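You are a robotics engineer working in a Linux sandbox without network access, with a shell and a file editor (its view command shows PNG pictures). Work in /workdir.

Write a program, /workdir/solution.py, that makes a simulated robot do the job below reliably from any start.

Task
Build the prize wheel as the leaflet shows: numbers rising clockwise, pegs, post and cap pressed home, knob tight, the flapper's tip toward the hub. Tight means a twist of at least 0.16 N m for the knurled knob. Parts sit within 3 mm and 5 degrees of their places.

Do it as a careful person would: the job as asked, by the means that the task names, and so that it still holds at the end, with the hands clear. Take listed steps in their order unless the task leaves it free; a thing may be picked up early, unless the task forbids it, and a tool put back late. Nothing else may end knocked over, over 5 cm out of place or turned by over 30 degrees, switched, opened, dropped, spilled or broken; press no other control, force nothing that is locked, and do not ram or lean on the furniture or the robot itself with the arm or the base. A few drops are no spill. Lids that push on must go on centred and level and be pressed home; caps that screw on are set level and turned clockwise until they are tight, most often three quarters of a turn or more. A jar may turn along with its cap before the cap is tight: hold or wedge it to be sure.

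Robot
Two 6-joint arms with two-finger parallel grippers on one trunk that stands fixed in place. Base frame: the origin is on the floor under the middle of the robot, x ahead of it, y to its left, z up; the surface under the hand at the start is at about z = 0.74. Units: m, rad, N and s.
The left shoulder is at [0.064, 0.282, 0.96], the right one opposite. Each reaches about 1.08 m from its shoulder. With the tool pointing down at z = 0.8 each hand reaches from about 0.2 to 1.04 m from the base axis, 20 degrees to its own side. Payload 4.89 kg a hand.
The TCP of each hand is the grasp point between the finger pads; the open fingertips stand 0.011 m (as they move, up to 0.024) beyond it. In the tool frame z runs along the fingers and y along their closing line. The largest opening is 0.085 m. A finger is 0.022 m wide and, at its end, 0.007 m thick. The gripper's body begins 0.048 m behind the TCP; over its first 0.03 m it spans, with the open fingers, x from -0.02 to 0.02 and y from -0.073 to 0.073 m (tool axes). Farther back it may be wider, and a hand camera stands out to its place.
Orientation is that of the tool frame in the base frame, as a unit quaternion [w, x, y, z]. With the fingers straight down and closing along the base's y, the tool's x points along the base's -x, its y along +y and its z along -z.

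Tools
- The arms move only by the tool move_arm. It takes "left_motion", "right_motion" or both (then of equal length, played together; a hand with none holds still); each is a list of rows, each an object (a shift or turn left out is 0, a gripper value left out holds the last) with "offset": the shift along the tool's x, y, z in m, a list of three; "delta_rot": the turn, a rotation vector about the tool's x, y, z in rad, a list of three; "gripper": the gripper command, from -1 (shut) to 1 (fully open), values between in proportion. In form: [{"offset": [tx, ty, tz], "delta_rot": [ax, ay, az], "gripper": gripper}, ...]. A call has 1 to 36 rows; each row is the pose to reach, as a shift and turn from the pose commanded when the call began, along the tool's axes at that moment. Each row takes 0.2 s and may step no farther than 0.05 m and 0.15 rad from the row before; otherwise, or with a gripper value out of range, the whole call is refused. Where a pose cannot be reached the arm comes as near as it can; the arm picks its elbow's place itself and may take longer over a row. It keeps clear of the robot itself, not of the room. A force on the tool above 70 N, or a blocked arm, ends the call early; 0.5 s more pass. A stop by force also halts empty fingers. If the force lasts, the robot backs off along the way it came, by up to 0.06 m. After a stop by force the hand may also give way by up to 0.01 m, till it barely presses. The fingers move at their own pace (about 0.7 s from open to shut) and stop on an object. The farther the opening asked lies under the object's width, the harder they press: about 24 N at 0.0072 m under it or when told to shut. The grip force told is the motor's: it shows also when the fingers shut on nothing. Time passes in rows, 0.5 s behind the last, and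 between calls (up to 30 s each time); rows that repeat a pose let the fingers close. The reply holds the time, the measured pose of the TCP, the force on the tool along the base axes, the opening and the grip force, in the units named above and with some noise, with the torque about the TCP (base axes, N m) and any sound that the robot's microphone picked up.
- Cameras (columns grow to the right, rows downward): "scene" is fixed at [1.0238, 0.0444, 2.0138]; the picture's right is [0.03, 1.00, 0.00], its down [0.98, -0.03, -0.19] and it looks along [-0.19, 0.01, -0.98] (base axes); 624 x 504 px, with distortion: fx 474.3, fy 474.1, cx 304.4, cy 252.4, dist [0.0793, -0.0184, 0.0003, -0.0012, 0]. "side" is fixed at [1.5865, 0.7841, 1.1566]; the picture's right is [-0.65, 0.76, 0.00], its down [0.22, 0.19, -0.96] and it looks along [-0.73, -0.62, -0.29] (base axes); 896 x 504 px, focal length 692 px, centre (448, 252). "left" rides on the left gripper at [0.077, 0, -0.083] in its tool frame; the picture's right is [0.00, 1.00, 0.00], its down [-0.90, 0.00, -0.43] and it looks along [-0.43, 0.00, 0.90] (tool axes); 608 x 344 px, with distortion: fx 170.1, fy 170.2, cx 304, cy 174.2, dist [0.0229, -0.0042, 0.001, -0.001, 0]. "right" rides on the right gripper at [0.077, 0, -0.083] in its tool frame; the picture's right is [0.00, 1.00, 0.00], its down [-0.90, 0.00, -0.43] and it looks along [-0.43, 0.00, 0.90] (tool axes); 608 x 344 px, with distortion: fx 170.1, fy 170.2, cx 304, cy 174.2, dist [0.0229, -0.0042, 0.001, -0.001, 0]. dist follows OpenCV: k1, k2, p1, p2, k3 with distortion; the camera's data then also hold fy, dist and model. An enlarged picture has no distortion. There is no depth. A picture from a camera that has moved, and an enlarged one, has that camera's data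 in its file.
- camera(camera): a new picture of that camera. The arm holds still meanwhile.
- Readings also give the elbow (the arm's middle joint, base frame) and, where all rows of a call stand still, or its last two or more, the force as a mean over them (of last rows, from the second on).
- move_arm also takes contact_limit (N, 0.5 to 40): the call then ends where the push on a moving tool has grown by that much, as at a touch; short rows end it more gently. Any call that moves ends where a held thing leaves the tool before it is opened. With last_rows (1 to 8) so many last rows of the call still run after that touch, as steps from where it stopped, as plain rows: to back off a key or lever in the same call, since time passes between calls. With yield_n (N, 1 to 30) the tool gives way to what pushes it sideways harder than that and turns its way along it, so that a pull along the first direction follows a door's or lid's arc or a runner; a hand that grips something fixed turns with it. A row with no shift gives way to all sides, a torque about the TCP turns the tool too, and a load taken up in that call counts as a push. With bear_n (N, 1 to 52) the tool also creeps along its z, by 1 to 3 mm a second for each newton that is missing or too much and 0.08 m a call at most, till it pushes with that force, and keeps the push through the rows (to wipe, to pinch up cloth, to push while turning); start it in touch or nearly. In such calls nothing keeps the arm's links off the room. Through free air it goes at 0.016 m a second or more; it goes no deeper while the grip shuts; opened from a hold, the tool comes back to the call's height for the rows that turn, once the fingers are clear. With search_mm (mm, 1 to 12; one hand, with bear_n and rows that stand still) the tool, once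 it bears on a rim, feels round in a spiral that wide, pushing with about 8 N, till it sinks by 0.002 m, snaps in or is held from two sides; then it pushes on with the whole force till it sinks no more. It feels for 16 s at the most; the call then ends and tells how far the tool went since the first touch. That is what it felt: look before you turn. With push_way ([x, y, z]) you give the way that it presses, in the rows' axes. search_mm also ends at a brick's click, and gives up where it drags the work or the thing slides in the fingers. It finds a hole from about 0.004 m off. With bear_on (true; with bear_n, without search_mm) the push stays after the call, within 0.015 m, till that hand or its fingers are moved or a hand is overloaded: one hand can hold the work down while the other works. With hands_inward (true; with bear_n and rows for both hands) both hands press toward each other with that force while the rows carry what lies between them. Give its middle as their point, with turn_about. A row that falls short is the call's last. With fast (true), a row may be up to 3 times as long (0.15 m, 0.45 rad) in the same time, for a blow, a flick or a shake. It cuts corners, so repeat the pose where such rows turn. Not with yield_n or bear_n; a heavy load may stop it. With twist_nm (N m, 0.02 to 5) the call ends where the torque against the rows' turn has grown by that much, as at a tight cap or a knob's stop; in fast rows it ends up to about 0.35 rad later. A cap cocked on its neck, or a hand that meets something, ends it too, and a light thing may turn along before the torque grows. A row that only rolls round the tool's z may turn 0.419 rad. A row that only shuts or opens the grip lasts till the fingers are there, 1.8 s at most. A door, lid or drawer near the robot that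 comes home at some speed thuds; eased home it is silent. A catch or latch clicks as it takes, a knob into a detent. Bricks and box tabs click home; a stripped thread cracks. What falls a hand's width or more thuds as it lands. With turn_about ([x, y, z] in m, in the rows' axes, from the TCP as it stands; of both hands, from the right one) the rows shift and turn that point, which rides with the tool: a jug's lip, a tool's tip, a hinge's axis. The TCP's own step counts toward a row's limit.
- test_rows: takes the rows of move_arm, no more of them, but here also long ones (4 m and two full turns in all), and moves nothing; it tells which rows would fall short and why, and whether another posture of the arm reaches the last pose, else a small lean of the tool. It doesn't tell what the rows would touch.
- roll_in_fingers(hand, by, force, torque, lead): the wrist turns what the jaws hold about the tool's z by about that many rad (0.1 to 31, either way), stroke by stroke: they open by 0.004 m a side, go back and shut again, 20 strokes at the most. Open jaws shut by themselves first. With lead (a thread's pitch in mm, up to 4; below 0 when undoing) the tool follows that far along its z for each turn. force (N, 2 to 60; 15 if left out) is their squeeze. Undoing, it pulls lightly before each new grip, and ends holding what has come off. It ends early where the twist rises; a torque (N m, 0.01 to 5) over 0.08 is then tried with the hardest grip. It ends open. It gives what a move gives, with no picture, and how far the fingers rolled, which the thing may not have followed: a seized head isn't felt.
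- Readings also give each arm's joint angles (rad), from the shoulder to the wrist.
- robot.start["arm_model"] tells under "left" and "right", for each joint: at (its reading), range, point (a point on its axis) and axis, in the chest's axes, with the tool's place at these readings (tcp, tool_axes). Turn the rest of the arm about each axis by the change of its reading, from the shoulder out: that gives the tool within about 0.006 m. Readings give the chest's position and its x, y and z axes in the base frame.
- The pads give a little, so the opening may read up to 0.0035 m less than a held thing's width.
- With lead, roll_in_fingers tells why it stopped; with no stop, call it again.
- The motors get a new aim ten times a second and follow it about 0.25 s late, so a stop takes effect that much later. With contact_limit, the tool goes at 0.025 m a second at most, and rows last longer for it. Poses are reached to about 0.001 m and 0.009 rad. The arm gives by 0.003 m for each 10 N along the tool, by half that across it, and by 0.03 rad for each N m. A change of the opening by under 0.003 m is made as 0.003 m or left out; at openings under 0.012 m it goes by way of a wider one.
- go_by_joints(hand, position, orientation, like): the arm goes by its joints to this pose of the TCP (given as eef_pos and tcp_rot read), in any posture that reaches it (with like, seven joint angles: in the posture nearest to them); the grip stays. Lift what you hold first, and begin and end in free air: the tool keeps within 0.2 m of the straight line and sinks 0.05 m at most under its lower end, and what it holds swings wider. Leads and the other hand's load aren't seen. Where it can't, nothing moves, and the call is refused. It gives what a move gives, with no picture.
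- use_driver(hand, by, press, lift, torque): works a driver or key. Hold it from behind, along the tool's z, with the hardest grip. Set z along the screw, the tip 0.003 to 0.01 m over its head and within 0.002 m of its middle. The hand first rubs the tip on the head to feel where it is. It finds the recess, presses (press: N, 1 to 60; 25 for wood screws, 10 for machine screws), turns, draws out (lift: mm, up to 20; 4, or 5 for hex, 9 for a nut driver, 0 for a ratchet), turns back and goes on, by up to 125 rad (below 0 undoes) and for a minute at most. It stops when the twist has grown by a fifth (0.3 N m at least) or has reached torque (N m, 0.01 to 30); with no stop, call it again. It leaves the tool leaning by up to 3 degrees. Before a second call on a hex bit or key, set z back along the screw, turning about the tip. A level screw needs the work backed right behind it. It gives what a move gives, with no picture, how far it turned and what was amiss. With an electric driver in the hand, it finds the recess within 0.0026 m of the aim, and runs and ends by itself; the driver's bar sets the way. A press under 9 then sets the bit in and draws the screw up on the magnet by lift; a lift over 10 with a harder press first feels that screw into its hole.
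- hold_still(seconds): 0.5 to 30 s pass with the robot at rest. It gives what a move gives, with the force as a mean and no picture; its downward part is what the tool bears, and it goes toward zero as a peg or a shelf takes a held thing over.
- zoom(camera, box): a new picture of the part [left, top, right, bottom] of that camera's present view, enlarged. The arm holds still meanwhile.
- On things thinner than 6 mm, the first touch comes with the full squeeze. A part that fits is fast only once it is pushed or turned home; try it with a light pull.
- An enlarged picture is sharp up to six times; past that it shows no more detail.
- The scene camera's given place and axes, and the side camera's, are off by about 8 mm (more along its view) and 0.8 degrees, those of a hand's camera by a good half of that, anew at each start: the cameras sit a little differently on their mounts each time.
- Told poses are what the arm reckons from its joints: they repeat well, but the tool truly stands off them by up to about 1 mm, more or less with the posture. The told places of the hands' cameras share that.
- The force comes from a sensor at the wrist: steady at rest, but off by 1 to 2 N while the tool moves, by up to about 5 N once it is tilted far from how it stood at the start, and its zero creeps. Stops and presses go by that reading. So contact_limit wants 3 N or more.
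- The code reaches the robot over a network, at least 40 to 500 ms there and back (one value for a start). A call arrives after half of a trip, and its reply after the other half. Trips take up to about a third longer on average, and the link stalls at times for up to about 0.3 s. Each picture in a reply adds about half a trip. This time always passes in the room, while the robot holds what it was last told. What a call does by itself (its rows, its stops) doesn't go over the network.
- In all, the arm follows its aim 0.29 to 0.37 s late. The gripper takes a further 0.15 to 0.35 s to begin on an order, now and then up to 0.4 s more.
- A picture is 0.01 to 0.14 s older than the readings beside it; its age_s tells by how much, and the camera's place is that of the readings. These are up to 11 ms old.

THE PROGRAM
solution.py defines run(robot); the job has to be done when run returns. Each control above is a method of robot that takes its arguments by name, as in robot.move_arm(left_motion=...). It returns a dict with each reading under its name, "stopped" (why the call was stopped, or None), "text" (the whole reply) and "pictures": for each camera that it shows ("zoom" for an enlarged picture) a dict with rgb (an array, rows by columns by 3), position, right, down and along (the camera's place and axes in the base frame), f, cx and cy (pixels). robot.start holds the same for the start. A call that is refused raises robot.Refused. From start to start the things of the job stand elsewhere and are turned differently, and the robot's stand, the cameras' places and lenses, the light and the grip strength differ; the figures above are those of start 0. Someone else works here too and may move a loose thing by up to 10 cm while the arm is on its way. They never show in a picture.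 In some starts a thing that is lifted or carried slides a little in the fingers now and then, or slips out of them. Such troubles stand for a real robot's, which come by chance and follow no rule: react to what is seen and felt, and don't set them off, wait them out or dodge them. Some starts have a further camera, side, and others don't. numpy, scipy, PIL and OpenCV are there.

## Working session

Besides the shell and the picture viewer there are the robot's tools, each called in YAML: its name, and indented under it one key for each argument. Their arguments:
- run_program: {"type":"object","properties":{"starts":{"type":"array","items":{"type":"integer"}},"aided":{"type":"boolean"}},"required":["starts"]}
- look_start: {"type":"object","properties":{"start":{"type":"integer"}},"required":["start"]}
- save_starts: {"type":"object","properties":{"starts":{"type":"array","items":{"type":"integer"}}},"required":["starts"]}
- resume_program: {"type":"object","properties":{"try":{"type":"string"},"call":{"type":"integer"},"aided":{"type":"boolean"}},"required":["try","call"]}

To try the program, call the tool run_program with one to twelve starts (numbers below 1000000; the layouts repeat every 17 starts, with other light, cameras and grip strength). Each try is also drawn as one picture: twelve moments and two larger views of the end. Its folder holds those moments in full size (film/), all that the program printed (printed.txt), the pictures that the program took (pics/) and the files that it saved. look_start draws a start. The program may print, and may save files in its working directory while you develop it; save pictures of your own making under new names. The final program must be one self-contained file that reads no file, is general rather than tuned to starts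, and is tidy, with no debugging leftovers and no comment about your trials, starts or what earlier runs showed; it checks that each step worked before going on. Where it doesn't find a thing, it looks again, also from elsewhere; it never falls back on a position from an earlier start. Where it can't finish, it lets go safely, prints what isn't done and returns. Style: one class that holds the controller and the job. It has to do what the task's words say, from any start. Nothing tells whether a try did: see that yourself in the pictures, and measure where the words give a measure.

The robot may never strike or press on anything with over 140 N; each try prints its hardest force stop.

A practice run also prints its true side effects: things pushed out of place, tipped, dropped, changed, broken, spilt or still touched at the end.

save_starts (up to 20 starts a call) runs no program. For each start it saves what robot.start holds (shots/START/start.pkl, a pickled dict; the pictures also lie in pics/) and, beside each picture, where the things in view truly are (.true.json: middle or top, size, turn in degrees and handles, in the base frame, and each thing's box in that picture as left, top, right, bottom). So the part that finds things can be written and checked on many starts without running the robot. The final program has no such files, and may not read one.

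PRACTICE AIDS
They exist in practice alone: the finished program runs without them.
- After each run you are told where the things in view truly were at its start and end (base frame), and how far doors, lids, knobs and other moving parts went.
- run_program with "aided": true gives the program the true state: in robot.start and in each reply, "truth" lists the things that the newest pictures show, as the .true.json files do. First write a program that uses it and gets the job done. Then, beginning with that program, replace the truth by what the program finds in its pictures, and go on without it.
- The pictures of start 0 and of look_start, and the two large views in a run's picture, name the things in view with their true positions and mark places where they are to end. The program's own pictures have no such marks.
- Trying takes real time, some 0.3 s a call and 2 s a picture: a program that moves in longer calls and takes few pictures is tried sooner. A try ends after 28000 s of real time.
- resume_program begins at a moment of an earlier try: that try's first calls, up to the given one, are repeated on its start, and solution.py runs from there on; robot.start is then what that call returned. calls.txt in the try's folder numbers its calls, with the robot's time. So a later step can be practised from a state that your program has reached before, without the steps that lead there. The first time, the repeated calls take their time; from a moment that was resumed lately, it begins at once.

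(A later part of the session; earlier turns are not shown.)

```bash
cd /workdir && cat src/e_fit.py src/f_find.py
```

```text
    # ------------------------------------------------------------ fitting shapes to pictures

    @staticmethod
    def view_of(picture):
        """A picture as a pinhole view with smooth, nearly linear colours."""
        rgb, f = np.asarray(picture["rgb"], np.uint8), float(picture["f"])
        if picture.get("dist") is not None:
            K = np.array([[f, 0, picture["cx"]], [0, picture.get("fy", f), picture["cy"]], [0, 0, 1]])
            rgb = cv2.undistort(rgb, K, np.asarray(picture["dist"], float), None, K * [[1], [f / K[1, 1]], [1]])
        rgb = cv2.GaussianBlur(((rgb.astype(np.float32) + DARK) / 255) ** GAMMA, (0, 0), 0.8)
        axes = Rotation.from_matrix(np.array([picture["right"], picture["down"], picture["along"]]).T)
        told = pose(picture["position"], axes.as_matrix())
        centre = np.array([picture["cx"], picture["cy"] * f / picture.get("fy", f)]) + PIXEL_SHIFT
        return Record(rgb=rgb, told=told, pose=told, f=f, centre=centre, size=np.array(rgb.shape[1::-1]),
                      arms=[], screens=[])

    @staticmethod
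    def project(view, points):
        local = (points - view.pose[:3, 3]) @ view.pose[:3, :3]
        return view.centre + view.f * local[..., :2] / np.maximum(local[..., 2:], 1e-3)

    @staticmethod
    def sample(image, pixels):
        flat = np.asarray(pixels, np.float32).reshape(-1, 2)
        square = np.resize(flat, (len(flat) // 512 + 1, 512, 2))
        values = cv2.remap(image, square, None, cv2.INTER_LINEAR, borderMode=cv2.BORDER_REPLICATE)
        return values.reshape(-1, *image.shape[2:])[:len(flat)].reshape(*pixels.shape[:-1], *image.shape[2:])

    def seen_edges(self, view, body, T):
        """The shape's edge points that the view should show, their pixels and edge normals."""
        eye = view.pose[:3, 3]
        points, tangents = outline_of(body, carry(inverse(T), eye))
        points, tangents = carry(T, points), tangents @ T[:3, :3].T
        pixels = self.project(view, points)
        keep = (pixels > 4).all(1) & (pixels < view.size - 5).all(1)
        keep[keep] = ~hidden(view.screens, points[keep], eye)
        keep[keep] = ~hidden(view.arms, eye + 1.4 * (points[keep] - eye), eye)  # also before the fingers' own edges
        points, pixels = points[keep], pixels[keep]
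        along = unit(self.project(view, points + tangents[keep] * 1e-4) - pixels)
        return points, pixels, along[:, ::-1] * (1, -1)

    def edge_rows(self, view, body, T, reach):
        """How a twist of the shape moves its edges, how far the picture's lie off them, and their weights."""
        points, pixels, normals = self.seen_edges(view, body, T)
        if len(points) < 12:
            return np.zeros((0, 6)), np.zeros(0), np.zeros(0)
        steps = np.arange(-reach - 2, reach + 3)
        line = pixels[:, None] + normals[:, None] * steps[:, None]
        along = normals[:, None, ::-1] * (1, -1)
        profile = sum(self.sample(view.rgb, line + along * k) for k in (-1.5, 0, 1.5))
        profile = profile / profile.mean(1, keepdims=True) @ COLOUR_PLANES.T / GAMMA
        slope = norm(profile[:, 2:] - profile[:, :-2]) / 2
        before, middle, after = slope[:, :-2], slope[:, 1:-1], slope[:, 2:]
        peak = (middle >= before) & (middle > after) & (middle > EDGE_FLOOR)
        merit = peak * np.sqrt(middle) * np.exp(-0.5 * (steps[2:-2] / (0.7 * reach)) ** 2)
        index = np.arange(len(points)), merit.argmax(1)
        a, b, c = before[index], middle[index], after[index]
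        miss = steps[2:-2][index[1]] + 0.5 * (a - c) / np.minimum(a - 2 * b + c, -1e-9)
        weight = peak[index] * b / (b + 2 * EDGE_FLOOR)
        local = (points - view.pose[:3, 3]) @ view.pose[:3, :3]
        pull = np.c_[normals, -(normals * local[:, :2]).sum(1) / local[:, 2]] * view.f / local[:, 2:]
        pull = pull @ view.pose[:3, :3].T
        return np.c_[pull, np.cross(points - T[:3, 3], pull)], np.where(peak[index], miss, 0), weight

    @staticmethod
    def robust_step(rows, miss, weight, amounts, reach):
        """The change of the amounts, each likely within one, that best explains the misses."""
        step = np.zeros(len(amounts))
        for _ in range(4):
            w = weight / (1 + ((miss - rows @ step) / (0.4 * reach)) ** 2)
            step = np.linalg.solve(rows.T @ (rows * w[:, None]) + np.eye(len(step)), rows.T @ (w * miss) - amounts)
        return step

    def refine(self, views, body, T, freedom, reaches=(6, 4, 3, 2, 2)):
        """Fits the shape's pose to the edges. The rows of freedom are the likely twists.

        Returns the pose and how well the pictures bear it out, from 0 to 1."""
        amounts, start, support = np.zeros(len(freedom)), T, 0.0
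        for reach in reaches:
            rows, miss, weight = map(np.concatenate, zip(*[self.edge_rows(v, body, T, reach) for v in views]))
            if not len(rows):
                return start, 0.0
            rows = rows @ freedom.T
            step = self.robust_step(rows, miss, weight * min(1, 60 * len(views) / len(rows)), amounts, reach)
            amounts += step
            T = nudged(start, amounts @ freedom)
            support = float(np.mean(np.minimum(1.5 * weight, 1) * (np.abs(miss - rows @ step) < 1.5)))
        return T, support

    def sweep(self, view, body, T, twists, blur):
        """A few of T's twisted copies: those whose outlines lie on the strongest edges, the best first."""
        points, _, normals = self.seen_edges(view, body, T)
        if len(points) < 12:
            return [T]
        pick = slice(None, None, len(points) // 120 + 1)
        arms, normals = points[pick] - T[:3, 3], normals[pick]
        turns = Rotation.from_rotvec(twists[:, 3:]).as_matrix()
        pixels = self.project(view, arms @ turns.transpose(0, 2, 1) + (T[:3, 3] + twists[:, :3])[:, None])
        smooth = np.log(cv2.GaussianBlur(view.rgb, (0, 0), blur)) @ COLOUR_PLANES.T / GAMMA
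        jump = norm(self.sample(smooth, pixels + normals * blur) - self.sample(smooth, pixels - normals * blur))
        merit, best = (jump / (jump + 0.15)).mean(1), []
        while len(best) < 4 and merit.max() > 0:
            best.append(merit.argmax())
            merit[norm(pixels - pixels[best[-1]]).mean(1) < 2.5 * blur] = 0
        return [nudged(T, twists[k]) for k in best] or [T]

    def contrast(self, view, body, T):
        """How sharply the colour changes across the shape's edges, from 0 to 1."""
        _, pixels, normals = self.seen_edges(view, body, T)
        inner, outer = (np.log(self.sample(view.rgb, pixels + side * normals)) for side in (-1.5, 1.5))
        jump = norm((outer - inner) @ COLOUR_PLANES.T) / GAMMA
        return float((jump / (jump + 0.1)).sum() / max(len(jump), 12))

    def match(self, view, body, T, slide, swing=0.0, steps=8, tries=1):
        """Finds a shape that stands within slide and swing of T, at T's height."""
        scale = view.f / norm(T[:3, 3] - view.pose[:3, 3])
        step = max(slide / steps, 1.5 / scale)
        angles = span(swing, step / norm(body.edges[:, :3]).max())
        twists = grid(span(slide, step), span(slide, step), [0], [0], [0], angles)
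        freedom = np.diag([4 * MM, 4 * MM, 0.3 * MM, 0, 0, 0.1 if swing else 0])
        return self.best_fit(view, body, [self.refine([view], body, guess, freedom, (int(1.5 * step * scale) + 1, 4, 3, 2, 2))
                                          for guess in self.sweep(view, body, T, twists, max(0.7 * step * scale, 1.2))[:tries]])

    def best_fit(self, view, body, fits):
        """Of some poses with their supports, the one that explains the most of a view."""
        return max(fits, key=lambda fit: fit[1] * len(self.seen_edges(view, body, fit[0])[0]) ** 0.5)

    # ------------------------------------------------------------ finding things on the table

    def chart(self, views):
        """The table from above: each cell's colour against that of the bare table around it."""
        cells = np.c_[grid(*map(np.arange, CHART_SIZE)) * CELL + CHART_CORNER, np.full(np.prod(CHART_SIZE), CHART_LEVEL)]
        total = np.zeros((*CHART_SIZE, 4), np.float32)
        for view in views:
            pixels = self.project(view, cells).reshape(*CHART_SIZE, 2).astype(np.float32)
            weight = np.clip(np.minimum(pixels, view.size - 1 - pixels).min(-1), 0, 99).astype(np.float32)
            weight *= (view.f / norm(cells - view.pose[:3, 3]).reshape(CHART_SIZE) * MM) ** 4
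            weight[self.shadow(view.arms, view.pose[:3, 3], 3)] = 0
            total += np.dstack([cv2.remap(view.rgb, pixels, None, cv2.INTER_LINEAR), weight > 0]) * weight[..., None]
        shown = total[..., 3] > 0
        light = np.log(np.maximum(total[..., :3], 1e-15) / np.maximum(total[..., 3:], 1e-12)) / GAMMA
        smooth = cv2.GaussianBlur(light, (0, 0), 0.8)
        slope = np.hypot(cv2.Sobel(smooth, -1, 1, 0), cv2.Sobel(smooth, -1, 0, 1)).max(-1) / 8
        flat = cv2.morphologyEx(np.uint8(shown & (slope < 0.02)), cv2.MORPH_OPEN, np.ones((5, 5), np.uint8))
        limits = self.table if self.table is not None else self.extent(flat)
        top = ((cells[:, :2] >= limits[0]) & (cells[:, :2] < limits[1])).all(1).reshape(CHART_SIZE)
        bare = self.largest(flat & top)
        known = np.dstack([light, np.ones(CHART_SIZE, np.float32)]) * bare[..., None] + (0, 0, 0, 1e-9)
        around = cv2.GaussianBlur(known, (0, 0), 6) + 0.02 * cv2.GaussianBlur(known, (0, 0), 20) \
            + 1e-4 * known.mean((0, 1))
        return Record(tones=(light - around[..., :3] / around[..., 3:]) @ TONE_PLANES.T, free=top & shown,
                      views=views, limits=limits)

    def extent(self, flat):
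        """The near and far corners of the table top, which is the largest wide patch of even colour."""
        bare = self.largest(cv2.morphologyEx(flat, cv2.MORPH_OPEN, np.ones((11, 11), np.uint8)))
        limits = [np.flatnonzero(count >= 0.25 * count.max())[[0, -1]] for count in (bare.sum(1), bare.sum(0))]
        return np.array(limits).T * CELL + CHART_CORNER

    @staticmethod
    def largest(mask):
        _, labels, sizes, _ = cv2.connectedComponentsWithStats(np.uint8(mask), connectivity=4)
        return labels == 1 + np.r_[sizes[1:, cv2.CC_STAT_AREA], 0].argmax()

    @staticmethod
    def shadow(solids, eye, border=0):
        """The chart's cells that the solids cover, as seen from the eye."""
        mask = np.zeros(CHART_SIZE, np.uint8)
        for s in solids:
            rays = s.corners - eye
            flat = eye[:2] + rays[:, :2] * (eye[2] - CHART_LEVEL) / np.maximum(-rays[:, 2:], 0.01)
            cells = np.int32(np.round(8 * (flat - CHART_CORNER)[:, ::-1] / CELL))
            cv2.fillConvexPoly(mask, cv2.convexHull(np.ascontiguousarray(cells)), 1, shift=3)
        return cv2.dilate(mask, np.ones((2 * border + 1,) * 2, np.uint8)) > 0

    @staticmethod
    def likeness(tones, colour):
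        middle, spread = COLOURS[colour]
        return np.float32(1 / (1 + (((tones - middle) / spread) ** 2).sum(-1) ** 2))

    def spots(self, chart, sort):
        """The free places whose colours best fill the sort's outline and end there: poses and merits."""
        like = self.likeness(chart.tones, sort.colour) * chart.free
        solids = placed(sort.body.solids, sort.rest)
        half = int(sort.radius / CELL) + 6
        patch = cv2.boxFilter(like, -1, (half, half))
        rows, columns = np.nonzero(patch >= 0.2 * patch.max())
        first = np.maximum([rows.min() - half, columns.min() - half], 0)
        like, taken = (np.float32(a[first[0]:rows.max() + half, first[1]:columns.max() + half]) for a in (like, ~chart.free))
        best, angles = np.zeros_like(like), np.zeros_like(like)
        for spin in spins(sort.turns):
            inside = np.zeros((2 * half + 1,) * 2, np.uint8)
            for s in placed(solids, spin):
                cells = np.int32(np.round(8 * (s.corners[:, 1::-1] / CELL + half)))
                cv2.fillConvexPoly(inside, cv2.convexHull(np.ascontiguousarray(cells)), 1, shift=3)
            border = cv2.dilate(inside, np.ones((7, 7), np.uint8)) - inside
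            kernel = np.float32(inside / inside.sum() - 0.7 * border / border.sum())
            merit = cv2.filter2D(like, -1, kernel, borderType=cv2.BORDER_CONSTANT) \
                - cv2.filter2D(taken, -1, np.float32(0.3 * border / border.sum()))
            angles[merit > best], best = heading(spin), np.maximum(merit, best)
        found = []
        while len(found) < (8 if sort.turns == 1 or sort is KINDS["rack"] else 3) and best.max() > 0.12:
            _, merit, _, cell = cv2.minMaxLoc(best)
            place = shift(*(CHART_CORNER + (first + cell[::-1]) * CELL), TABLE)
            found.append((place @ turn(z=angles[cell[::-1]]) @ sort.rest, merit))
            cv2.circle(best, cell, half - 3, 0, -1)
        return found

    def spot_leaflet(self, chart):
        """The leaflet's foot is the straight edge that its bluish paper turns toward the base."""
        paper = np.uint8((chart.tones[..., 1:].sum(-1) < -0.06) & chart.free)
        for change, size in ((cv2.MORPH_OPEN, 2), (cv2.MORPH_CLOSE, 5)):
            paper = cv2.morphologyEx(paper, change, np.ones((size, size), np.uint8))
        outline = cv2.findContours(np.uint8(self.largest(paper)), cv2.RETR_EXTERNAL, cv2.CHAIN_APPROX_NONE)[0]
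        points = np.vstack(outline or [np.zeros((1, 1, 2))])[:, 0, ::-1] * CELL + CHART_CORNER
        facing = np.arctan2(*(self.things["base"].T[:2, 3] - points.mean(0))[::-1])
        lines = []
        for angle in facing + span(40 * DEG, 0.5 * DEG):
            ahead = points @ polar(1, angle)
            lines += [(angle, points[np.abs(ahead - level) < 3 * MM]) for level in ahead.max() - np.arange(40) * CELL]
        angle, foot = max(lines, key=lambda line: len(line[1]))
        middle = np.percentile(foot, (2, 98), axis=0).mean(0)
        return shift(*middle, TABLE) @ turn(z=angle) @ LEAN, len(foot) * CELL / 0.42

    def best_view(self, views, T, radius):
        """The most enlarged view that shows this much around T, else the one that shows the most."""
        def worth(view):
            pixel, scale = self.project(view, T[:3, 3]), view.f / norm(T[:3, 3] - view.pose[:3, 3])
            room = np.minimum(pixel, view.size - pixel).min() / scale
            return min(room, radius), round(np.log(scale), 1), room
        return max(views, key=worth)

    def guesses(self, chart, name, sort):
        """Poses at which the chart may show a thing, with their merits."""
        if name == "leaflet":
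            return [self.spot_leaflet(chart)]
        found = [(T, merit) for spot, merit in self.spots(chart, sort) for T in self.either_way(sort, spot)]
        if sort is KINDS["post"] and "rack" in self.things:
            found += [(self.things["rack"].T @ shift(end * (POST_IN_RACK + off) * MM) @ sort.rest, 0.6)
                      for end, off in grid((-1, 1), span(15, 5))]
        return found

    @staticmethod
    def either_way(sort, T):
        """A pose and, for a part that lies on its side, the pose with the ends changed."""
        return T @ inverse(sort.rest) @ spins(2 if sort.lying else 1) @ sort.rest

    def find(self, chart, name, ghosts, lenience):
        """Looks for a thing in the free part of the chart, but not at the ghosts. Returns its pose, or None."""
        fits = [(1.35 - lenience, None)]
        for sort in self.sorts(name):
            for T, merit in self.guesses(chart, name, sort):
                view = self.best_view(chart.views, T, min(sort.radius, 0.22))
                view.screens = self.solids(without=[name])
                slide = np.clip(0.15 * sort.radius, 3 * MM, 9 * MM)
                T, support = self.match(view, sort.body, T, slide, 0 if sort.turns == 1 else 2.5 / sort.turns)
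                support += self.contrast(view, sort.body, T)
                self.note("find", name, merit, support, T)
                small = min(17 * MM / sort.radius, 1)  # shadows pass for small things more easily
                if all(norm(ghost - T[:3, 3]) > 6 * MM for ghost in ghosts):
                    fits.append((support + 0.5 * merit - 0.35 * small, T))
        return max(fits, key=lambda fit: fit[0])[1]

    def chart_things(self, views, names, ghosts=(), lenience=0.0):
        """Finds the named things, the large ones first, beside all others. Returns the chart."""
        chart = self.chart(views)
        for name in names:
            self.things.pop(name, None)
        for name in [None] + [name for name in KINDS if name in names]:
            T = name and self.find(chart, name, ghosts, lenience)
            if T is not None:
                self.set_thing(name, T)
            for eye in {tuple(view.pose[:3, 3]) for view in views}:
                chart.free &= ~self.shadow(self.solids(), np.array(eye), 1)
        return chart
```

```bash
cd /workdir && cat src/g_plan.py
```

```text
    # ------------------------------------------------------------ planning

    def seats(self, name):
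        """The poses, in the frame of the thing that takes it, in which the part may be fitted."""
        host, seats = SEATS[name]
        if name in SEGMENTS[1:]:
            first = self.things[SEGMENTS[0]].seat
            seats = np.array([turn(z=-60 * DEG * SEGMENTS.index(name)) @ first])
        for peg in PEGS if name in PEGS else ():
            if self.fitted(peg):
                seats = seats[norm(seats[:, :3, 3] - self.things[peg].seat[:3, 3]) > 20 * MM]
        return host, seats

    def hold_costs(self, name, poses, solids, wanted=True):
        """For each hand, grasp and pose of the part, the effort of holding it there."""
        holds = self.things[name].sort.holds
        costs = np.full((2, len(holds), len(poses)), np.inf)
        for k, hand in enumerate(HANDS):
            for width in {hold.span for hold in holds}:
                chosen = np.flatnonzero(np.broadcast_to(wanted, costs.shape[:2])[k] & [hold.span == width for hold in holds])
                if len(chosen):
                    tools = np.vstack([poses @ holds[g].tool for g in chosen])
                    costs[k, chosen] = self.effort(hand, tools, width + 6 * MM, solids).reshape(len(chosen), -1)
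        return costs

    def takes(self, name, T, solids):
        """The alike poses of a part that rests at T, and the effort of taking it by each hand and grasp."""
        sort = self.things[name].sort
        poses = T @ ROUND if sort.turns == 1 else T[None]
        extra = [abs(hold.tilt) / (45 * DEG) * (0.9 if sort.rest[2, 2] > 0.5 else 0.1) + hold.rough for hold in sort.holds]
        return poses, self.hold_costs(name, poses, solids) + np.c_[extra]

    def fit_holds(self, name):
        """Which grasps will do for fitting a part. A leaning hand has to see the part from its side."""
        holds = self.things[name].sort.holds
        tools, fine = np.array([hold.tool for hold in holds]), np.array([not hold.rough for hold in holds])
        lean = np.arccos(-tools[:, 2, 2].clip(-1, 1))
        return fine & ((lean < 25 * DEG) | ((lean < 66 * DEG) & (tools[:, 2, 0] < 0)))

    def finishes(self, name, wanted):
        """For each hand and grasp the least effort of fitting the part, its seat, and by how much the
        wheel has to be turned first."""
        host, seats = self.seats(name)
        wanted = wanted & self.fit_holds(name)
        start = self.things[host].T
        best = Record(cost=np.full(wanted.shape, np.inf), seat=np.zeros((*wanted.shape, 4, 4)), turn=np.zeros(wanted.shape))
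        period = 360 if name in SEGMENTS[1:] or (name in PEGS and len(seats) < len(SEATS[name][1])) else 60
        for angle in wrap(np.arange(0, period if host == "wheel" else 1, 30) * DEG, period * DEG):
            self.move_thing(host, start @ turn(z=angle))
            costs = self.hold_costs(name, self.things[host].T @ seats, self.solids([name]), wanted)
            least = costs.min(2) + (angle != 0) * (TURN_COST + 0.1 * abs(angle))
            better = least < best.cost
            best.cost[better], best.seat[better], best.turn[better] = least[better], seats[costs.argmin(2)][better], angle
            if best.cost.min() < TURN_COST:
                break
        self.move_thing(host, start)
        return best

    def free_spots(self, name, lane=()):
        """Places on the table, handy for either arm or both, where the part is in nothing's way."""
        spots = grid(*[np.arange(low + 0.08, high - 0.08, 0.02) for low, high in self.table.T])
        centres = np.c_[spots, np.full(len(spots), TABLE + 8 * MM)]
        solids = [*self.solids([name]), *placed(BUILT, self.things["base"].T), *lane]
        spare = gaps(solids, centres, np.full(len(spots), KINDS[name].radius), 0.06)
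        remote = 0.3 * norm(spots - self.things["base"].T[:2, 3])
        awkward = np.array([np.abs(norm(spots - (SHOULDER * MIRROR[hand])[:2]) - 0.58) for hand in HANDS])
        chosen = []
        for demerit in np.repeat([awkward.max(0), *awkward], 4, 0):
            merit = np.where(spare > 15 * MM, 3 * spare - demerit - remote, -np.inf)
            for spot in chosen:
                merit[norm(spots - spot) < 0.07] = -np.inf
            if np.isfinite(merit.max()):
                chosen.append(spots[merit.argmax()])
        return chosen

    def plan(self, name, aside=False, lane=()):
        """The part's next move: into its seat, else to a place outside the lane from where it can get there.
        None if no hand can get at it."""
        sort, solids = self.things[name].sort, self.solids([name])
        poses, take = self.takes(name, self.things[name].T, solids)
        first = take.min(2)

        def move(costs, **rest):
            k, g = np.unravel_index(costs.argmin(), costs.shape)
            return Record(name=name, hand=HANDS[k], hold=sort.holds[g], part=poses[take[k, g].argmin()],
                          cost=costs[k, g], **{key: value[k, g] for key, value in rest.items()})

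        best = self.plan_drag(name) if (first > DRAG_COST).all() else Record(cost=np.inf)
        if np.isfinite(first).any():
            last = np.where([self.fit_holds(name) | (sort.righted is not None)] * 2, 0, np.inf)
            if not aside and sort.righted is None:
                end = self.finishes(name, np.isfinite(first))
                best = min(best, move(first + end.cost, seat=end.seat, turn=end.turn), key=lambda move: move.cost)
                if best.cost < STAGE_COST + first.min() + 0.5:
                    return best
                last = self.finishes(name, np.ones(first.shape, bool)).cost
            handy = np.isfinite(first) & (first.argsort(1).argsort(1) < 10)
            for spot in self.free_spots(name, lane) if sort is not KINDS["post"] else ():
                poses_there = shift(*spot, TABLE) @ spins(12) @ (sort.rest if sort.righted is None else sort.righted)
                there = self.hold_costs(name, poses_there, [*solids, *lane], handy | np.isfinite(last))
                onward = (there + last[..., None]).min((0, 1))
                costs = first[..., None] + there + (onward.min() if sort.turns == 1 else onward) + STAGE_COST
                if costs.min() < best.cost:
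                    best = move(costs.min(2), place=poses_there[costs.argmin(2)])
        return best if np.isfinite(best.cost) else None

    def drag_tips(self, name):
        """Poses of the shut hand with its fingertips on a part's top, and how ill each suits a pull."""
        corners = carry(self.things[name].T, KINDS[name].corners)
        face = corners[corners[:, 2] > corners[:, 2].max() - 0.5 * MM]
        middle, height = (face.min(0) + face.max(0)) / 2, face[0, 2] - TABLE
        outward = face[np.unique((face[:, :2] @ polar(1, np.arange(8) * 45 * DEG).T).argmax(0))] - middle
        offsets = np.vstack([np.zeros(3), 0.8 * outward if KINDS[name].radius > 2 * height else np.zeros((0, 3))])
        tips = [(shift(*middle + offset) @ ROUND @ DOWN @ turn(y=tilt) @ shift(PAD_HALF * np.sign(tilt), 0, -fingertip(0)),
                 np.full(len(ROUND), 40 * norm(offset) + 0.3 * abs(tilt)))
                for offset in offsets for tilt in np.outer((-1, 1), (0, 25, 36, 47, 56)).ravel()[1:] * DEG]
        return map(np.concatenate, zip(*tips))

    def plan_drag(self, name):
        """How a fingertip can pull a part over the table to where a hand can take it, or nearer to that."""
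        sort, T, solids = self.things[name].sort, self.things[name].T, self.solids([name])
        best = Record(cost=np.inf)
        if not len(sort.pulls):
            return best
        tips, demerits = self.drag_tips(name)
        options = [(cost, hand, k) for hand in HANDS for cost, k in
                   sorted(zip(self.effort(hand, tips, 0, solids) + demerits, range(len(tips))))[:6] if np.isfinite(cost)]
        rim = carry(T, sort.body.edges[::len(sort.body.edges) // 40 + 1, :3])
        for length, angle in grid((0.025, 0.045, 0.07, 0.1, 0.14, 0.18), heading(T @ inverse(sort.rest)) + sort.pulls) if options else ():
            steps = np.array([shift(*polar(share * length, angle)) for share in np.linspace(0, 1, 13)[1:]])
            there = steps[-1] @ T
            swept = np.vstack([carry(step, rim) for step in steps])
            room = gaps(solids, swept, np.zeros(len(swept)), 12 * MM).reshape(len(steps), -1).min(1)
            inside = (there[:2, 3] > self.table[0] + 0.06).all() and (there[:2, 3] < self.table[1] - 0.06).all()
            if not inside or (room < np.minimum(room[0], 6 * MM)).any() or room[0] < 0:
                continue
            far = min(norm(there[:2, 3] - (SHOULDER * MIRROR[hand])[:2]) for hand in HANDS)
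            cost = DRAG_COST + 6 * length + self.takes(name, there, solids)[1].min(initial=20 * max(far, 0.8))
            for start, hand, k in options:
                if cost + start < best.cost:
                    total = cost + max(start, self.effort(hand, steps[2::3] @ tips[k], 0, solids).max())
                    if total < best.cost:
                        best = Record(name=name, hand=hand, tool=tips[k], step=steps[-1], cost=total)
        return best

    def reach_cost(self, name, step=(0, 0, 0)):
        """The least effort of getting a part away from where it lies, once the leaflet is slid by a step."""
        leaflet = self.things["leaflet"].T
        self.set_thing("leaflet", shift(*step) @ leaflet)
        cost = self.takes(name, self.things[name].T, self.solids([name]))[1].min(initial=np.inf)
        if cost > DRAG_COST:
            cost = min(cost, self.plan_drag(name).cost)
        self.set_thing("leaflet", leaflet)
        return cost

    def plan_shove(self, step):
        """How a hand can slide the leaflet by a step, the lane that it sweeps, and the things that lie in that."""
        leaflet = self.things["leaflet"]
        corners = carry(leaflet.T, leaflet.sort.corners)
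        lane, blockers = [solid(np.vstack([corners, corners + step]), 3)], []
        for name, thing in self.things.items():
            points = np.vstack([carry(thing.T, thing.sort.body.edges[:, :3]), *[s.corners for s in thing.solids]])
            now, then = (gaps(solids, points, np.zeros(len(points)), 6 * MM).min() for solids in (leaflet.solids, lane))
            if name != "leaflet" and then < now - 1 * MM:
                blockers.append(name)
        costs = np.max([[self.effort(hand, shift(*share * step) @ leaflet.T @ PINCH.tools, PINCH.span, self.solids(["leaflet"]))
                         for hand in HANDS] for share in (0, 0.5, 1)], 0)
        k, g = np.unravel_index(costs.argmin(), costs.shape)
        across = corners[:, 1] + step[1]
        able = set(blockers) <= set(self.loose()) and self.table[0, 1] < across.min() and across.max() < self.table[1, 1]
        return Record(name="leaflet", hand=HANDS[k], tool=leaflet.T @ PINCH.tools[g], step=step, lane=lane, blockers=blockers,
                      cost=costs[k, g] + 4 * norm(step) + STAGE_COST * len(blockers) if able else np.inf)

    def plan_room(self, name):
        """The next move toward sliding the leaflet out of a part's way. None if that gains nothing."""
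        best, least = None, self.reach_cost(name) - SHOVE_COST if "leaflet" in self.things else 0
        shoves = [self.plan_shove(length * self.things["leaflet"].T[:3, 1]) for length in span(0.32, 0.04) if length and least > 0]
        for shove in sorted(shoves, key=lambda shove: shove.cost):
            if shove.cost < least and name not in shove.blockers:
                cost = shove.cost + self.reach_cost(name, shove.step)
                moves = [self.plan(other, True, shove.lane) for other in shove.blockers if cost < least] + [shove]
                if cost < least and all(moves):
                    best, least = moves[0], cost
        return best

    def leaflet_aside(self):
        return self.leaflet_place is not None and bool(norm((self.leaflet_place - self.things["leaflet"].T)[:2, 3]) > 12 * MM)

    def plan_return(self):
        """The move that fetches a part which the leaflet would block in its place, else the one that puts it back."""
        shove = self.plan_shove((self.leaflet_place - self.things["leaflet"].T)[:3, 3] * (1, 1, 0))
        for name in self.loose():
            then = self.reach_cost(name, shove.step)
            if name in shove.blockers or (then > SHOVE_COST and then > SHOVE_COST + self.reach_cost(name)):
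                move = self.plan(name, True, shove.lane) or (name in self.due() and self.plan(name, False, shove.lane))
                if move:
                    return move
        return shove if np.isfinite(shove.cost) and not shove.blockers else None

    def in_the_way(self):
        """The loose parts that would be hard to take once the wheel is on the base."""
        wheel = placed(BUILT, self.things["base"].T)
        names, order = [], [name for name in sum(STEPS[2:], []) if name in self.things]
        for k, name in enumerate(order):
            T = self.things[name].T
            if gaps(wheel, T[None, :3, 3], np.array([KINDS[name].radius]), 1.0)[0] < 0.1 and name != "post":
                others = self.solids(["wheel", *order[:k + 1]])
                before, after = (self.takes(name, T, solids)[1].min(initial=np.inf) for solids in (others, others + wheel))
                if after > min(before + 0.7 + 0.4 * self.doubt, DRAG_COST + GRAZE_COST):
                    names.append(name)
        return names

    def neighbours(self, name):
        """The loose parts next to a part, the nearest first."""
        apart = {other: gaps(self.things[other].solids, self.middle(name)[None], np.array([KINDS[name].radius]), 1.0)[0]
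                 for other in self.loose() if other != name}
        return sorted((other for other in apart if apart[other] < 40 * MM), key=apart.get)

    def choose(self, names):
        """The next move toward fitting the easiest of some alike parts. None if no hand can get at them."""
        for name in self.in_the_way() if names == ["wheel"] else ():
            move = self.plan_room(name) or self.plan(name, aside=True)
            if move:
                return move
        moves = [move for move in map(self.plan, names) if move]
        if moves:
            move = min(moves, key=lambda move: move.cost)
            return self.plan_room(move.name) or move
        for name in names:
            move = self.plan_room(name)
            for other in self.neighbours(name):
                move = move or self.plan(other, aside=True)
            if move:
                return move
        return None
```

```bash
cd /workdir && cat src/h_eye.py
```

```text
    # ------------------------------------------------------------ looking

    def snap(self, camera, box=None):
        reply = self.call("zoom", camera=camera, box=[float(b) for b in box]) if box else self.call("camera", camera=camera)
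        view = self.view_of(reply["pictures"]["zoom" if box else camera])
        view.pose = view.told @ self.trim[camera]
        for hand in HANDS:
            view.arms += placed(fingers(self.width(hand)) if hand == camera else HAND, self.tool(hand))
        return view

    def look(self, camera, centre, radius):
        """An enlarged view of what lies within a radius of a point."""
        lens = self.lens[camera]
        lens.pose = (self.tool(camera) @ self.mount[camera] if camera in HANDS else lens.told) @ self.trim[camera]
        around = self.project(lens, centre + radius * bevels(1))
        share = np.clip((np.ptp(around, axis=0) / lens.size).max(), 1 / 6, 1)
        corner = np.clip((around.min(0) + around.max(0) - share * lens.size) / 2, 0, (1 - share) * lens.size)
        return self.snap(camera, [*corner, *(corner + share * lens.size)])

    def overview(self, camera):
        """A camera's whole view and enlarged parts of it."""
        size = self.lens[camera].size
        return [self.snap(camera)] + [self.snap(camera, [*corner * size, *(corner + 0.4) * size])
                                      for corner in grid((0, 0.3, 0.6), (0, 0.3, 0.6))]

    def adjust(self, camera, views, found, spread):
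        """Trims a camera so that all its views show the base at one pose. found: where each shows it now."""
        start, trim, amounts = self.things["base"].T, self.trim[camera], np.zeros(12)
        for reach in (30, 6, 4, 3, 2, 2):
            T, fits = nudged(start, (amounts * spread)[:6]), []
            for view, guess in zip(views, found or [T] * len(views)):
                rows, miss, weight = self.edge_rows(view, BASE, guess, 3 if found else reach)
                axes, lever = view.pose[:3, :3], guess[:3, 3] - view.pose[:3, 3]
                by_camera = -np.c_[rows[:, :3] @ axes, (rows[:, 3:] + np.cross(lever, rows[:, :3])) @ axes]
                fits.append((np.c_[rows, by_camera] * spread, miss + rows @ twist_between(T, guess), weight * 0.3))
            rows, miss, weight = map(np.concatenate, zip(*fits))
            amounts += self.robust_step(rows, miss, weight, amounts, reach)
            self.trim[camera], found = trim @ nudged(np.eye(4), (amounts * spread)[6:]), None
            for view in views:
                view.pose = view.told @ self.trim[camera]
        self.set_thing("base", nudged(start, (amounts * spread)[:6]))
        support = np.mean((weight > 0) & (np.abs(miss) < 1.5)) if len(miss) else 0
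        self.note("adjust", camera, support, twist_between(np.eye(4), self.trim[camera]) / MM, self.things["base"].T[:3, 3])
        if support < 0.4:
            raise Trouble(f"the {camera} camera doesn't show the base clearly")

    def vantages(self, hand, centre, distance, room):
        """Roomy poses of the tool from which its camera sees a point, the easiest first."""
        tools = np.array([shift(*centre) @ turn(z=yaw) @ DOWN @ turn(x=side) @ turn(y=tilt) @ shift(-0.03, 0, -distance)
                          for yaw, side, tilt in grid(np.arange(0, 360, 20), (-15, 0, 15), (-25, -12, 0, 15)) * DEG])
        joints = self.joints_for(hand, tools)
        free = self.room(hand, tools, hand_spheres(OPEN), self.solids(), 2 * room).min(1) > room
        cost = np.abs(joints[:, 5]) + np.abs(joints[:, 3:5] - (0, np.pi / 2)).sum(1)
        able = np.flatnonzero(free & self.in_range(joints) & (joints[:, 2] > 0.4) & (np.abs(joints[:, 5]) < 2))
        return tools[able[cost[able].argsort()]]

    def calibrate(self, hand):
        """Finds how the hand's camera truly sits, from unlike views of the base."""
        tools = self.vantages(hand, self.things["base"].T[:3, 3] + 20 * MM * UP, 0.16, 40 * MM)
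        if not len(tools):
            raise Trouble(f"the {hand} hand can't look at the base")
        chosen = [0]
        for _ in range(3):
            chosen.append(np.min([norm(rotvec(inverse(tools[k]) @ tools) * (2, 2, 1)) for k in chosen], 0).argmax())
        views, found = [], []
        for k in sorted(chosen, key=lambda k: self.joints_for(hand, tools[k])[5]):
            self.travel(hand, tools[k], OPEN)
            T = self.things["base"].T
            view = self.look(hand, carry(T, np.array([25, 0, 20]) * MM), 0.13)
            view.screens = self.solids(["base"])
            T = self.match(view, BASE, T, 15 * MM if views else 45 * MM, 0.1, 12)[0]
            T, support = self.refine([view], BASE, T, np.diag([8 * MM] * 3 + [0.02] * 3), (8, 6, 4, 3, 2))
            self.note("calibrate", hand, support, T[:3, 3])
            if support > 0.4:
                views.append(view)
                found.append(T)
                self.set_thing("base", shift(*T[:2, 3], TABLE) @ turn(z=heading(T)))
        if len(views) < 3:
            raise Trouble(f"the {hand} camera doesn't find the base")
        self.adjust(hand, views, found, np.array([0.02, 0.02, 0, 0, 0, 0.1] + [5 * MM] * 3 + [0.01] * 3))

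    def get_bearings(self):
        """Charts the table and brings all cameras into agreement about the base."""
        self.trim = dict.fromkeys(self.lens, np.eye(4))
        self.park()
        self.chart_things(self.overview("scene"), list(KINDS))
        for hand in HANDS:
            if "base" not in self.things:
                self.chart_things(self.overview(hand), self.missing(KINDS))
        if "base" not in self.things:
            raise Trouble("the base isn't to be seen")
        seen = self.things["base"].T
        for hand in HANDS:
            self.calibrate(hand)
        self.park()
        close = self.look("scene", carry(seen, np.array([25, 0, 20]) * MM), 0.13)
        close.screens = self.solids(["base"])
        seen = self.match(close, BASE, seen, 25 * MM, 0.1, 12)[0]
        seen = self.refine([close], BASE, seen, np.diag([0.01, 0.01, 0.03, 0, 0, 0.05]), (8, 6, 4, 3, 2))[0]
        self.adjust("scene", [close], [seen], np.array([0] * 6 + [8 * MM, 8 * MM, 25 * MM] + [0.015] * 3))
        self.table = self.chart_things(self.overview("scene"), [name for name in KINDS if name != "base"]).limits
        self.seek()

    def missing(self, names):
        return [name for name in names if name not in self.things]

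    def survey(self):
        """Finds the work and all loose parts anew."""
        self.park()
        self.find_work()
        if "leaflet" in self.things:
            self.locate(self.look("scene", self.middle("leaflet"), 0.3), "leaflet", 15 * MM, 50 * MM, 110 * MM)
        views = self.overview("scene")
        self.chart_things(views, [name for name in ("rack", *SEATS) if not self.fitted(name)], self.ghosts)
        self.seek()
        if all(name not in self.things or self.fitted(name) for name in self.due()):
            self.chart_things(views, self.missing(self.due())[:1], self.ghosts, lenience=0.45)

    def find_work(self):
        """Follows the base, with all that is on it, if it has been pushed away."""
        top = "wheel" if self.fitted("wheel") else "base"
        T = self.things[top].T
        view = self.look("scene", T[:3, 3], 0.24)
        view.screens = self.solids([top])
        found, support = self.match(view, KINDS[top].body, T, 0.11, steps=25)
        self.note("work", top, support, found)
        if support > 0.5 and norm((found - T)[:2, 3]) > 5 * MM:
            self.set_thing("base", shift(*(found - T)[:2, 3]) @ self.things["base"].T)
            view.screens = self.solids(["base"])
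            self.set_thing("base", self.match(view, BASE, self.things["base"].T, 3 * MM, np.pi)[0])

    def look_down(self, centre, distance):
        """Brings the handier hand's camera over a point. Returns the hand, or None if none gets there."""
        for hand in sorted(HANDS, key=lambda hand: norm(self.tool(hand)[:3, 3] - centre)):
            tools = self.vantages(hand, centre, distance, 25 * MM)
            if len(tools):
                self.travel(hand, tools[self.chance.integers(min(len(tools), 1 + 8 * self.doubt))], OPEN)
                return hand
        return None

    def seek(self):
        """Looks for missing things with the hand cameras: from afar, from around the base, and in their seats."""
        base = self.things["base"].T
        for spot in (*HANDS, *carry(base, np.c_[polar(0.2, np.arange(4) * 90 * DEG), np.zeros(4)])):
            if self.missing(KINDS):
                self.note("seek", self.missing(KINDS), spot)
                hand = spot if isinstance(spot, str) else self.look_down(spot, 0.2)
                if hand:
                    self.chart_things(self.overview(hand), self.missing(KINDS))
        for name in self.missing(self.due()):
            host, seats = self.seats(name)
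            for seat in seats[::len(ROUND) if len(seats) >= len(ROUND) else 1]:
                hand = name not in self.things and self.look_down((self.things[host].T @ seat)[:3, 3], 0.12)
                if hand:
                    self.measure_seat(hand, name)
                    self.set_thing(name, self.things[host].T @ seat, seat)
                    if not self.sighted(hand, name, 0.65):
                        self.forget(name)

    def locate(self, view, name, *slides):
        """Measures a thing that stands near its recorded pose. Returns whether the view shows it there."""
        thing, body = self.things[name], KINDS[name].body
        view.screens = self.solids([name])
        guesses = [(thing.sort, thing.T)]
        if thing.seat is None and (name in PEGS or len(self.sorts(name)) > 1):
            spot = thing.T @ inverse(thing.sort.rest)
            spot[2, 3] = TABLE
            guesses += [(sort, spot @ spin @ sort.rest) for sort in self.sorts(name)
                        for spin in spins(4 if name in PEGS else sort.turns)]
        T, support = self.best_fit(view, body, [
            self.match(view, body, guess, slide, 0 if sort.turns == 1 or name == "rack" else 2.5 / sort.turns,
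                       tries=4 if len(guesses) == 1 else 1) for sort, guess in guesses for slide in slides])
        if name == "wheel":
            T = self.wheel_turn(view, T)
        elif name in FALLEN and self.sort_at(name, T).lying:
            T, support = self.best_fit(view, body, [self.match(view, body, guess, 5 * MM, 0.1, 10, tries=4)
                                                    for guess in self.either_way(self.sort_at(name, T), T)])
        self.note("locate", name, support, T, view)
        if support > 0.55:
            self.move_thing(name, T)
        return support > 0.55

    def wheel_turn(self, view, T):
        """The wheel's pose, turned so that ribs, segments and holes lie as the view shows them."""
        riders = [name for name in SEGMENTS + PEGS if self.fitted(name)]
        view.screens = self.solids(["wheel", *riders])
        face = joined(RIBS, MOUTHS, *[moved(KINDS[name].body, self.things[name].seat) for name in riders])
        spin = np.diag([0.5 * MM, 0.5 * MM, 0, 0, 0, 0.02])
        for _ in range(2):
            T = self.sweep(view, face, T, grid(*[[0]] * 5, span(30 * DEG, 0.5 * DEG)), 1.5)[0]
            T = T @ turn(z=self.sectors_off(view, T) * 60 * DEG)
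        T = self.refine([view], face, T, spin, (4, 3, 2))[0]
        return self.refine([view], shape([WHEEL.edges, MOUTHS.edges], WHEEL.cones, WHEEL.solids + face.solids), T, spin, (4, 3, 2))[0]

    def sectors_off(self, view, T):
        """By how many sectors the wheel is turned against T, as the segments' colours tell."""
        if not self.fitted(SEGMENTS[0]):
            return 0
        first = self.things[SEGMENTS[0]].seat @ shift(z=11 * MM)
        spots = np.array([carry(T @ spin @ first, grid((-18, 0, 18), (-18, 18), [0]) * MM) for spin in spins(6)])
        pixels = self.project(view, spots)
        shown = (pixels > 0).all(-1) & (pixels < view.size).all(-1)
        shown &= ~hidden(view.arms + view.screens, spots.reshape(-1, 3), view.pose[:3, 3]).reshape(shown.shape)
        if shown.any(1).sum() < 3:
            return 0
        hues = (np.log(self.sample(view.rgb, pixels)) @ TONE_PLANES.T)[shown][:, 1:] / GAMMA
        colours = np.array([COLOURS[KINDS[name if self.fitted(name) else "wheel"].colour][0][1:] for name in SEGMENTS])
        expected = colours[(np.c_[:6] - np.nonzero(shown)[0]) % 6]
        strength = np.clip((hues * expected).sum(-1) / norm(expected) ** 2, 0.3, 1.5)  # glare makes colours pale
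        misses = np.minimum(norm(hues - strength[..., None] * expected), 1).mean(1)
        return int(misses.argmin()) if misses.min() < misses[0] - 0.1 else 0

    def middle(self, name):
        return carry(self.things[name].T, KINDS[name].corners.mean(0))

    def measure(self, hand, name):
        """Measures a loose part and the things next to it."""
        sort, centre = self.things[name].sort, self.middle(name)
        view = self.look(hand, centre, sort.radius + 25 * MM)
        if not self.locate(view, name, 14 * MM):
            self.ghosts.append(self.things[name].T[:3, 3])
            raise Trouble(f"the {name} isn't where it was")
        for other, thing in list(self.things.items()):
            near = gaps(thing.solids, centre[None], np.array([sort.radius]), 1.0)[0] < 25 * MM
            if near and other != name and thing.seat is None and other not in ("base", "leaflet", "post"):
                self.locate(view, other, 7 * MM)

    def measure_work(self, hand):
        """Measures where the base stands and how the wheel is turned on it."""
        base, top = self.things["base"].T, "wheel" if self.fitted("wheel") else "base"
        before, view = self.things[top].T, self.look(hand, carry(base, np.array([20, 0, 30]) * MM), 0.125)
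        if not self.locate(view, top, 8 * MM):
            raise Trouble(f"the {top} isn't where it was")
        T = self.things[top].T
        sight = unit((T - view.pose)[:3, 3])
        farther = (T - before)[:2, 3] @ unit(sight[:2])
        if abs(farther) < 4 * MM:  # a grazing view tells little about small shifts along it
            T = shift(*-farther * max(0.9 - 1.8 * sight[2] ** 2, 0) * unit(sight[:2])) @ T
        off = (T - base)[:2, 3]
        if top == "wheel" and norm(off) > WHEEL_PLAY:
            self.set_thing("base", shift(*off - WHEEL_PLAY * unit(off)) @ base)
        self.move_thing(top, T)
        if self.fitted(SEGMENTS[0]) and abs(heading(inverse(before) @ T)) > 20 * DEG:
            raise Trouble("the wheel has turned by itself")

    def measure_seat(self, hand, name):
        """Measures the place that a part goes to. The held wheel hides its own."""
        if name != "wheel":
            self.measure_work(hand)
        if name in MAST:
            base, arm, riders = self.things["base"].T, shift(SOCKET * MM), MAST[:MAST.index(name)]
            body = joined(BASE, *[moved(KINDS[rider].body, inverse(base) @ self.things[rider].T) for rider in riders])
            view = self.look(hand, carry(base @ arm, (40 if riders else 15) * MM * UP), 40 * MM)
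            view.screens = self.solids(["base", *riders])
            T, support = self.match(view, body, base, 4 * MM, 0.1)
            self.note("socket", "base", support, T, view, (T @ arm - base @ arm)[:3, 3] / MM)
            if support > 0.55:
                socket = (T @ arm)[:3, 3]
                self.set_thing("base", shift(*socket) @ turn(z=np.arctan2(*(socket - base[:3, 3])[1::-1])) @ inverse(arm))

    def fit_load(self, view, tool):
        """The held part's pose. It may have slid or swung between the pads since it was last seen."""
        body, T = KINDS[self.held.name].body, tool @ self.held.grip
        axes, pivot = tool[:3, :3].T, carry(tool, np.array([0, 0, fingertip(self.held.width) - 5 * MM]))
        moves = np.block([[axes, 0 * axes], [np.cross(axes, T[:3, 3] - pivot), axes]])
        blur = max(0.6 * MM * view.f / norm(pivot - view.pose[:3, 3]), 1.5)
        if self.held.name == "flapper":  # it is held by its round boss
            T = self.sweep(view, body, T, np.outer(span(0.4, 0.02), np.r_[0, 0, 0, T[:3, 2]]), 2 * blur)[0]
        fits = [(doubt, *self.refine([view], body, guess, moves * freedom)) for doubt, twists, freedom in SLIPS
                for guess in self.sweep(view, body, T, twists @ moves, blur)]
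        vague = min(20 * MM / KINDS[self.held.name].radius, 1)  # a small part shows less of how it leans
        return max(fits, key=lambda fit: fit[2] - vague * fit[0] - 15 * norm((fit[1] - T)[:3, 3]))[1:]

    def measure_load(self):
        """Measures how the held part sits in the fingers."""
        hand, name = self.held.hand, self.held.name
        tool = self.tool(hand)
        view = self.look(hand, self.middle(name), 0.7 * KINDS[name].radius + 14 * MM)
        T, support = self.fit_load(view, tool)
        self.note("load", name, support, T, view, twist_between(self.held.grip, inverse(tool) @ T) / MM)
        if support < 0.6:
            raise Trouble(f"the {name} doesn't sit in the fingers as it should")
        self.held.grip = inverse(tool) @ T
        self.set_thing(name, T)

    def sighted(self, hand, name, least):
        """Looks whether a part lies at its seat. A segment that lies awry there counts as loose again."""
        sort, T = KINDS[name], self.things[name].T
        view = self.look(hand, self.middle(name), sort.radius + 14 * MM)
        view.screens = self.solids([name])
        if name == "flapper":
            found, support = self.match(view, sort.body, T, 2 * MM, np.pi, 2)
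        elif FITTINGS[name].home is None:
            found, support = self.match(view, sort.body, T, 6 * MM, 0.1 * (name in SEGMENTS))
        else:
            aside = span(2 * MM, 1 * MM)
            shifts = grid(aside, aside, np.arange(0, FITTINGS[name].entry, 0.5 * MM), [0], [0], [0])
            freedom = np.diag([1 * MM] * 3 + [0.03, 0.03, 0])
            found, support = self.best_fit(view, sort.body, [self.refine([view], sort.body, guess, freedom, (8, 6, 4, 3, 2))
                                                             for guess in self.sweep(view, sort.body, T, shifts, 3.0)])
        off = twist_between(T, found)
        self.note("inspect", name, support, found, view, twist_between(np.eye(4), inverse(T) @ found) / MM)
        if support > least and name == "flapper":
            self.move_thing(name, T @ turn(z=off[5]))
        elif support > least and name in SEGMENTS and (norm(off[:2]) > 2 * MM or abs(off[5]) > 2.5 * DEG):
            self.set_thing(name, found)
        return support > least

    def review(self, names):
        """Takes a clear look at fitted parts. Those that aren't there count as missing."""
        hand = self.look_down(np.mean([self.middle(name) for name in names], 0), 0.12)
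        if hand:
            self.measure_work(hand)
        for name in names:
            if not hand or not self.sighted(hand, name, 0.5):
                self.forget(name)

    def inspect(self, hand, name):
        """Makes sure that a part that was let go is at its seat."""
        self.measure_work(hand)
        if name != "wheel" and not self.sighted(hand, name, 0.6):
            self.review([name])
        if name not in self.things:
            raise Trouble(f"the {name} isn't in its seat")
```

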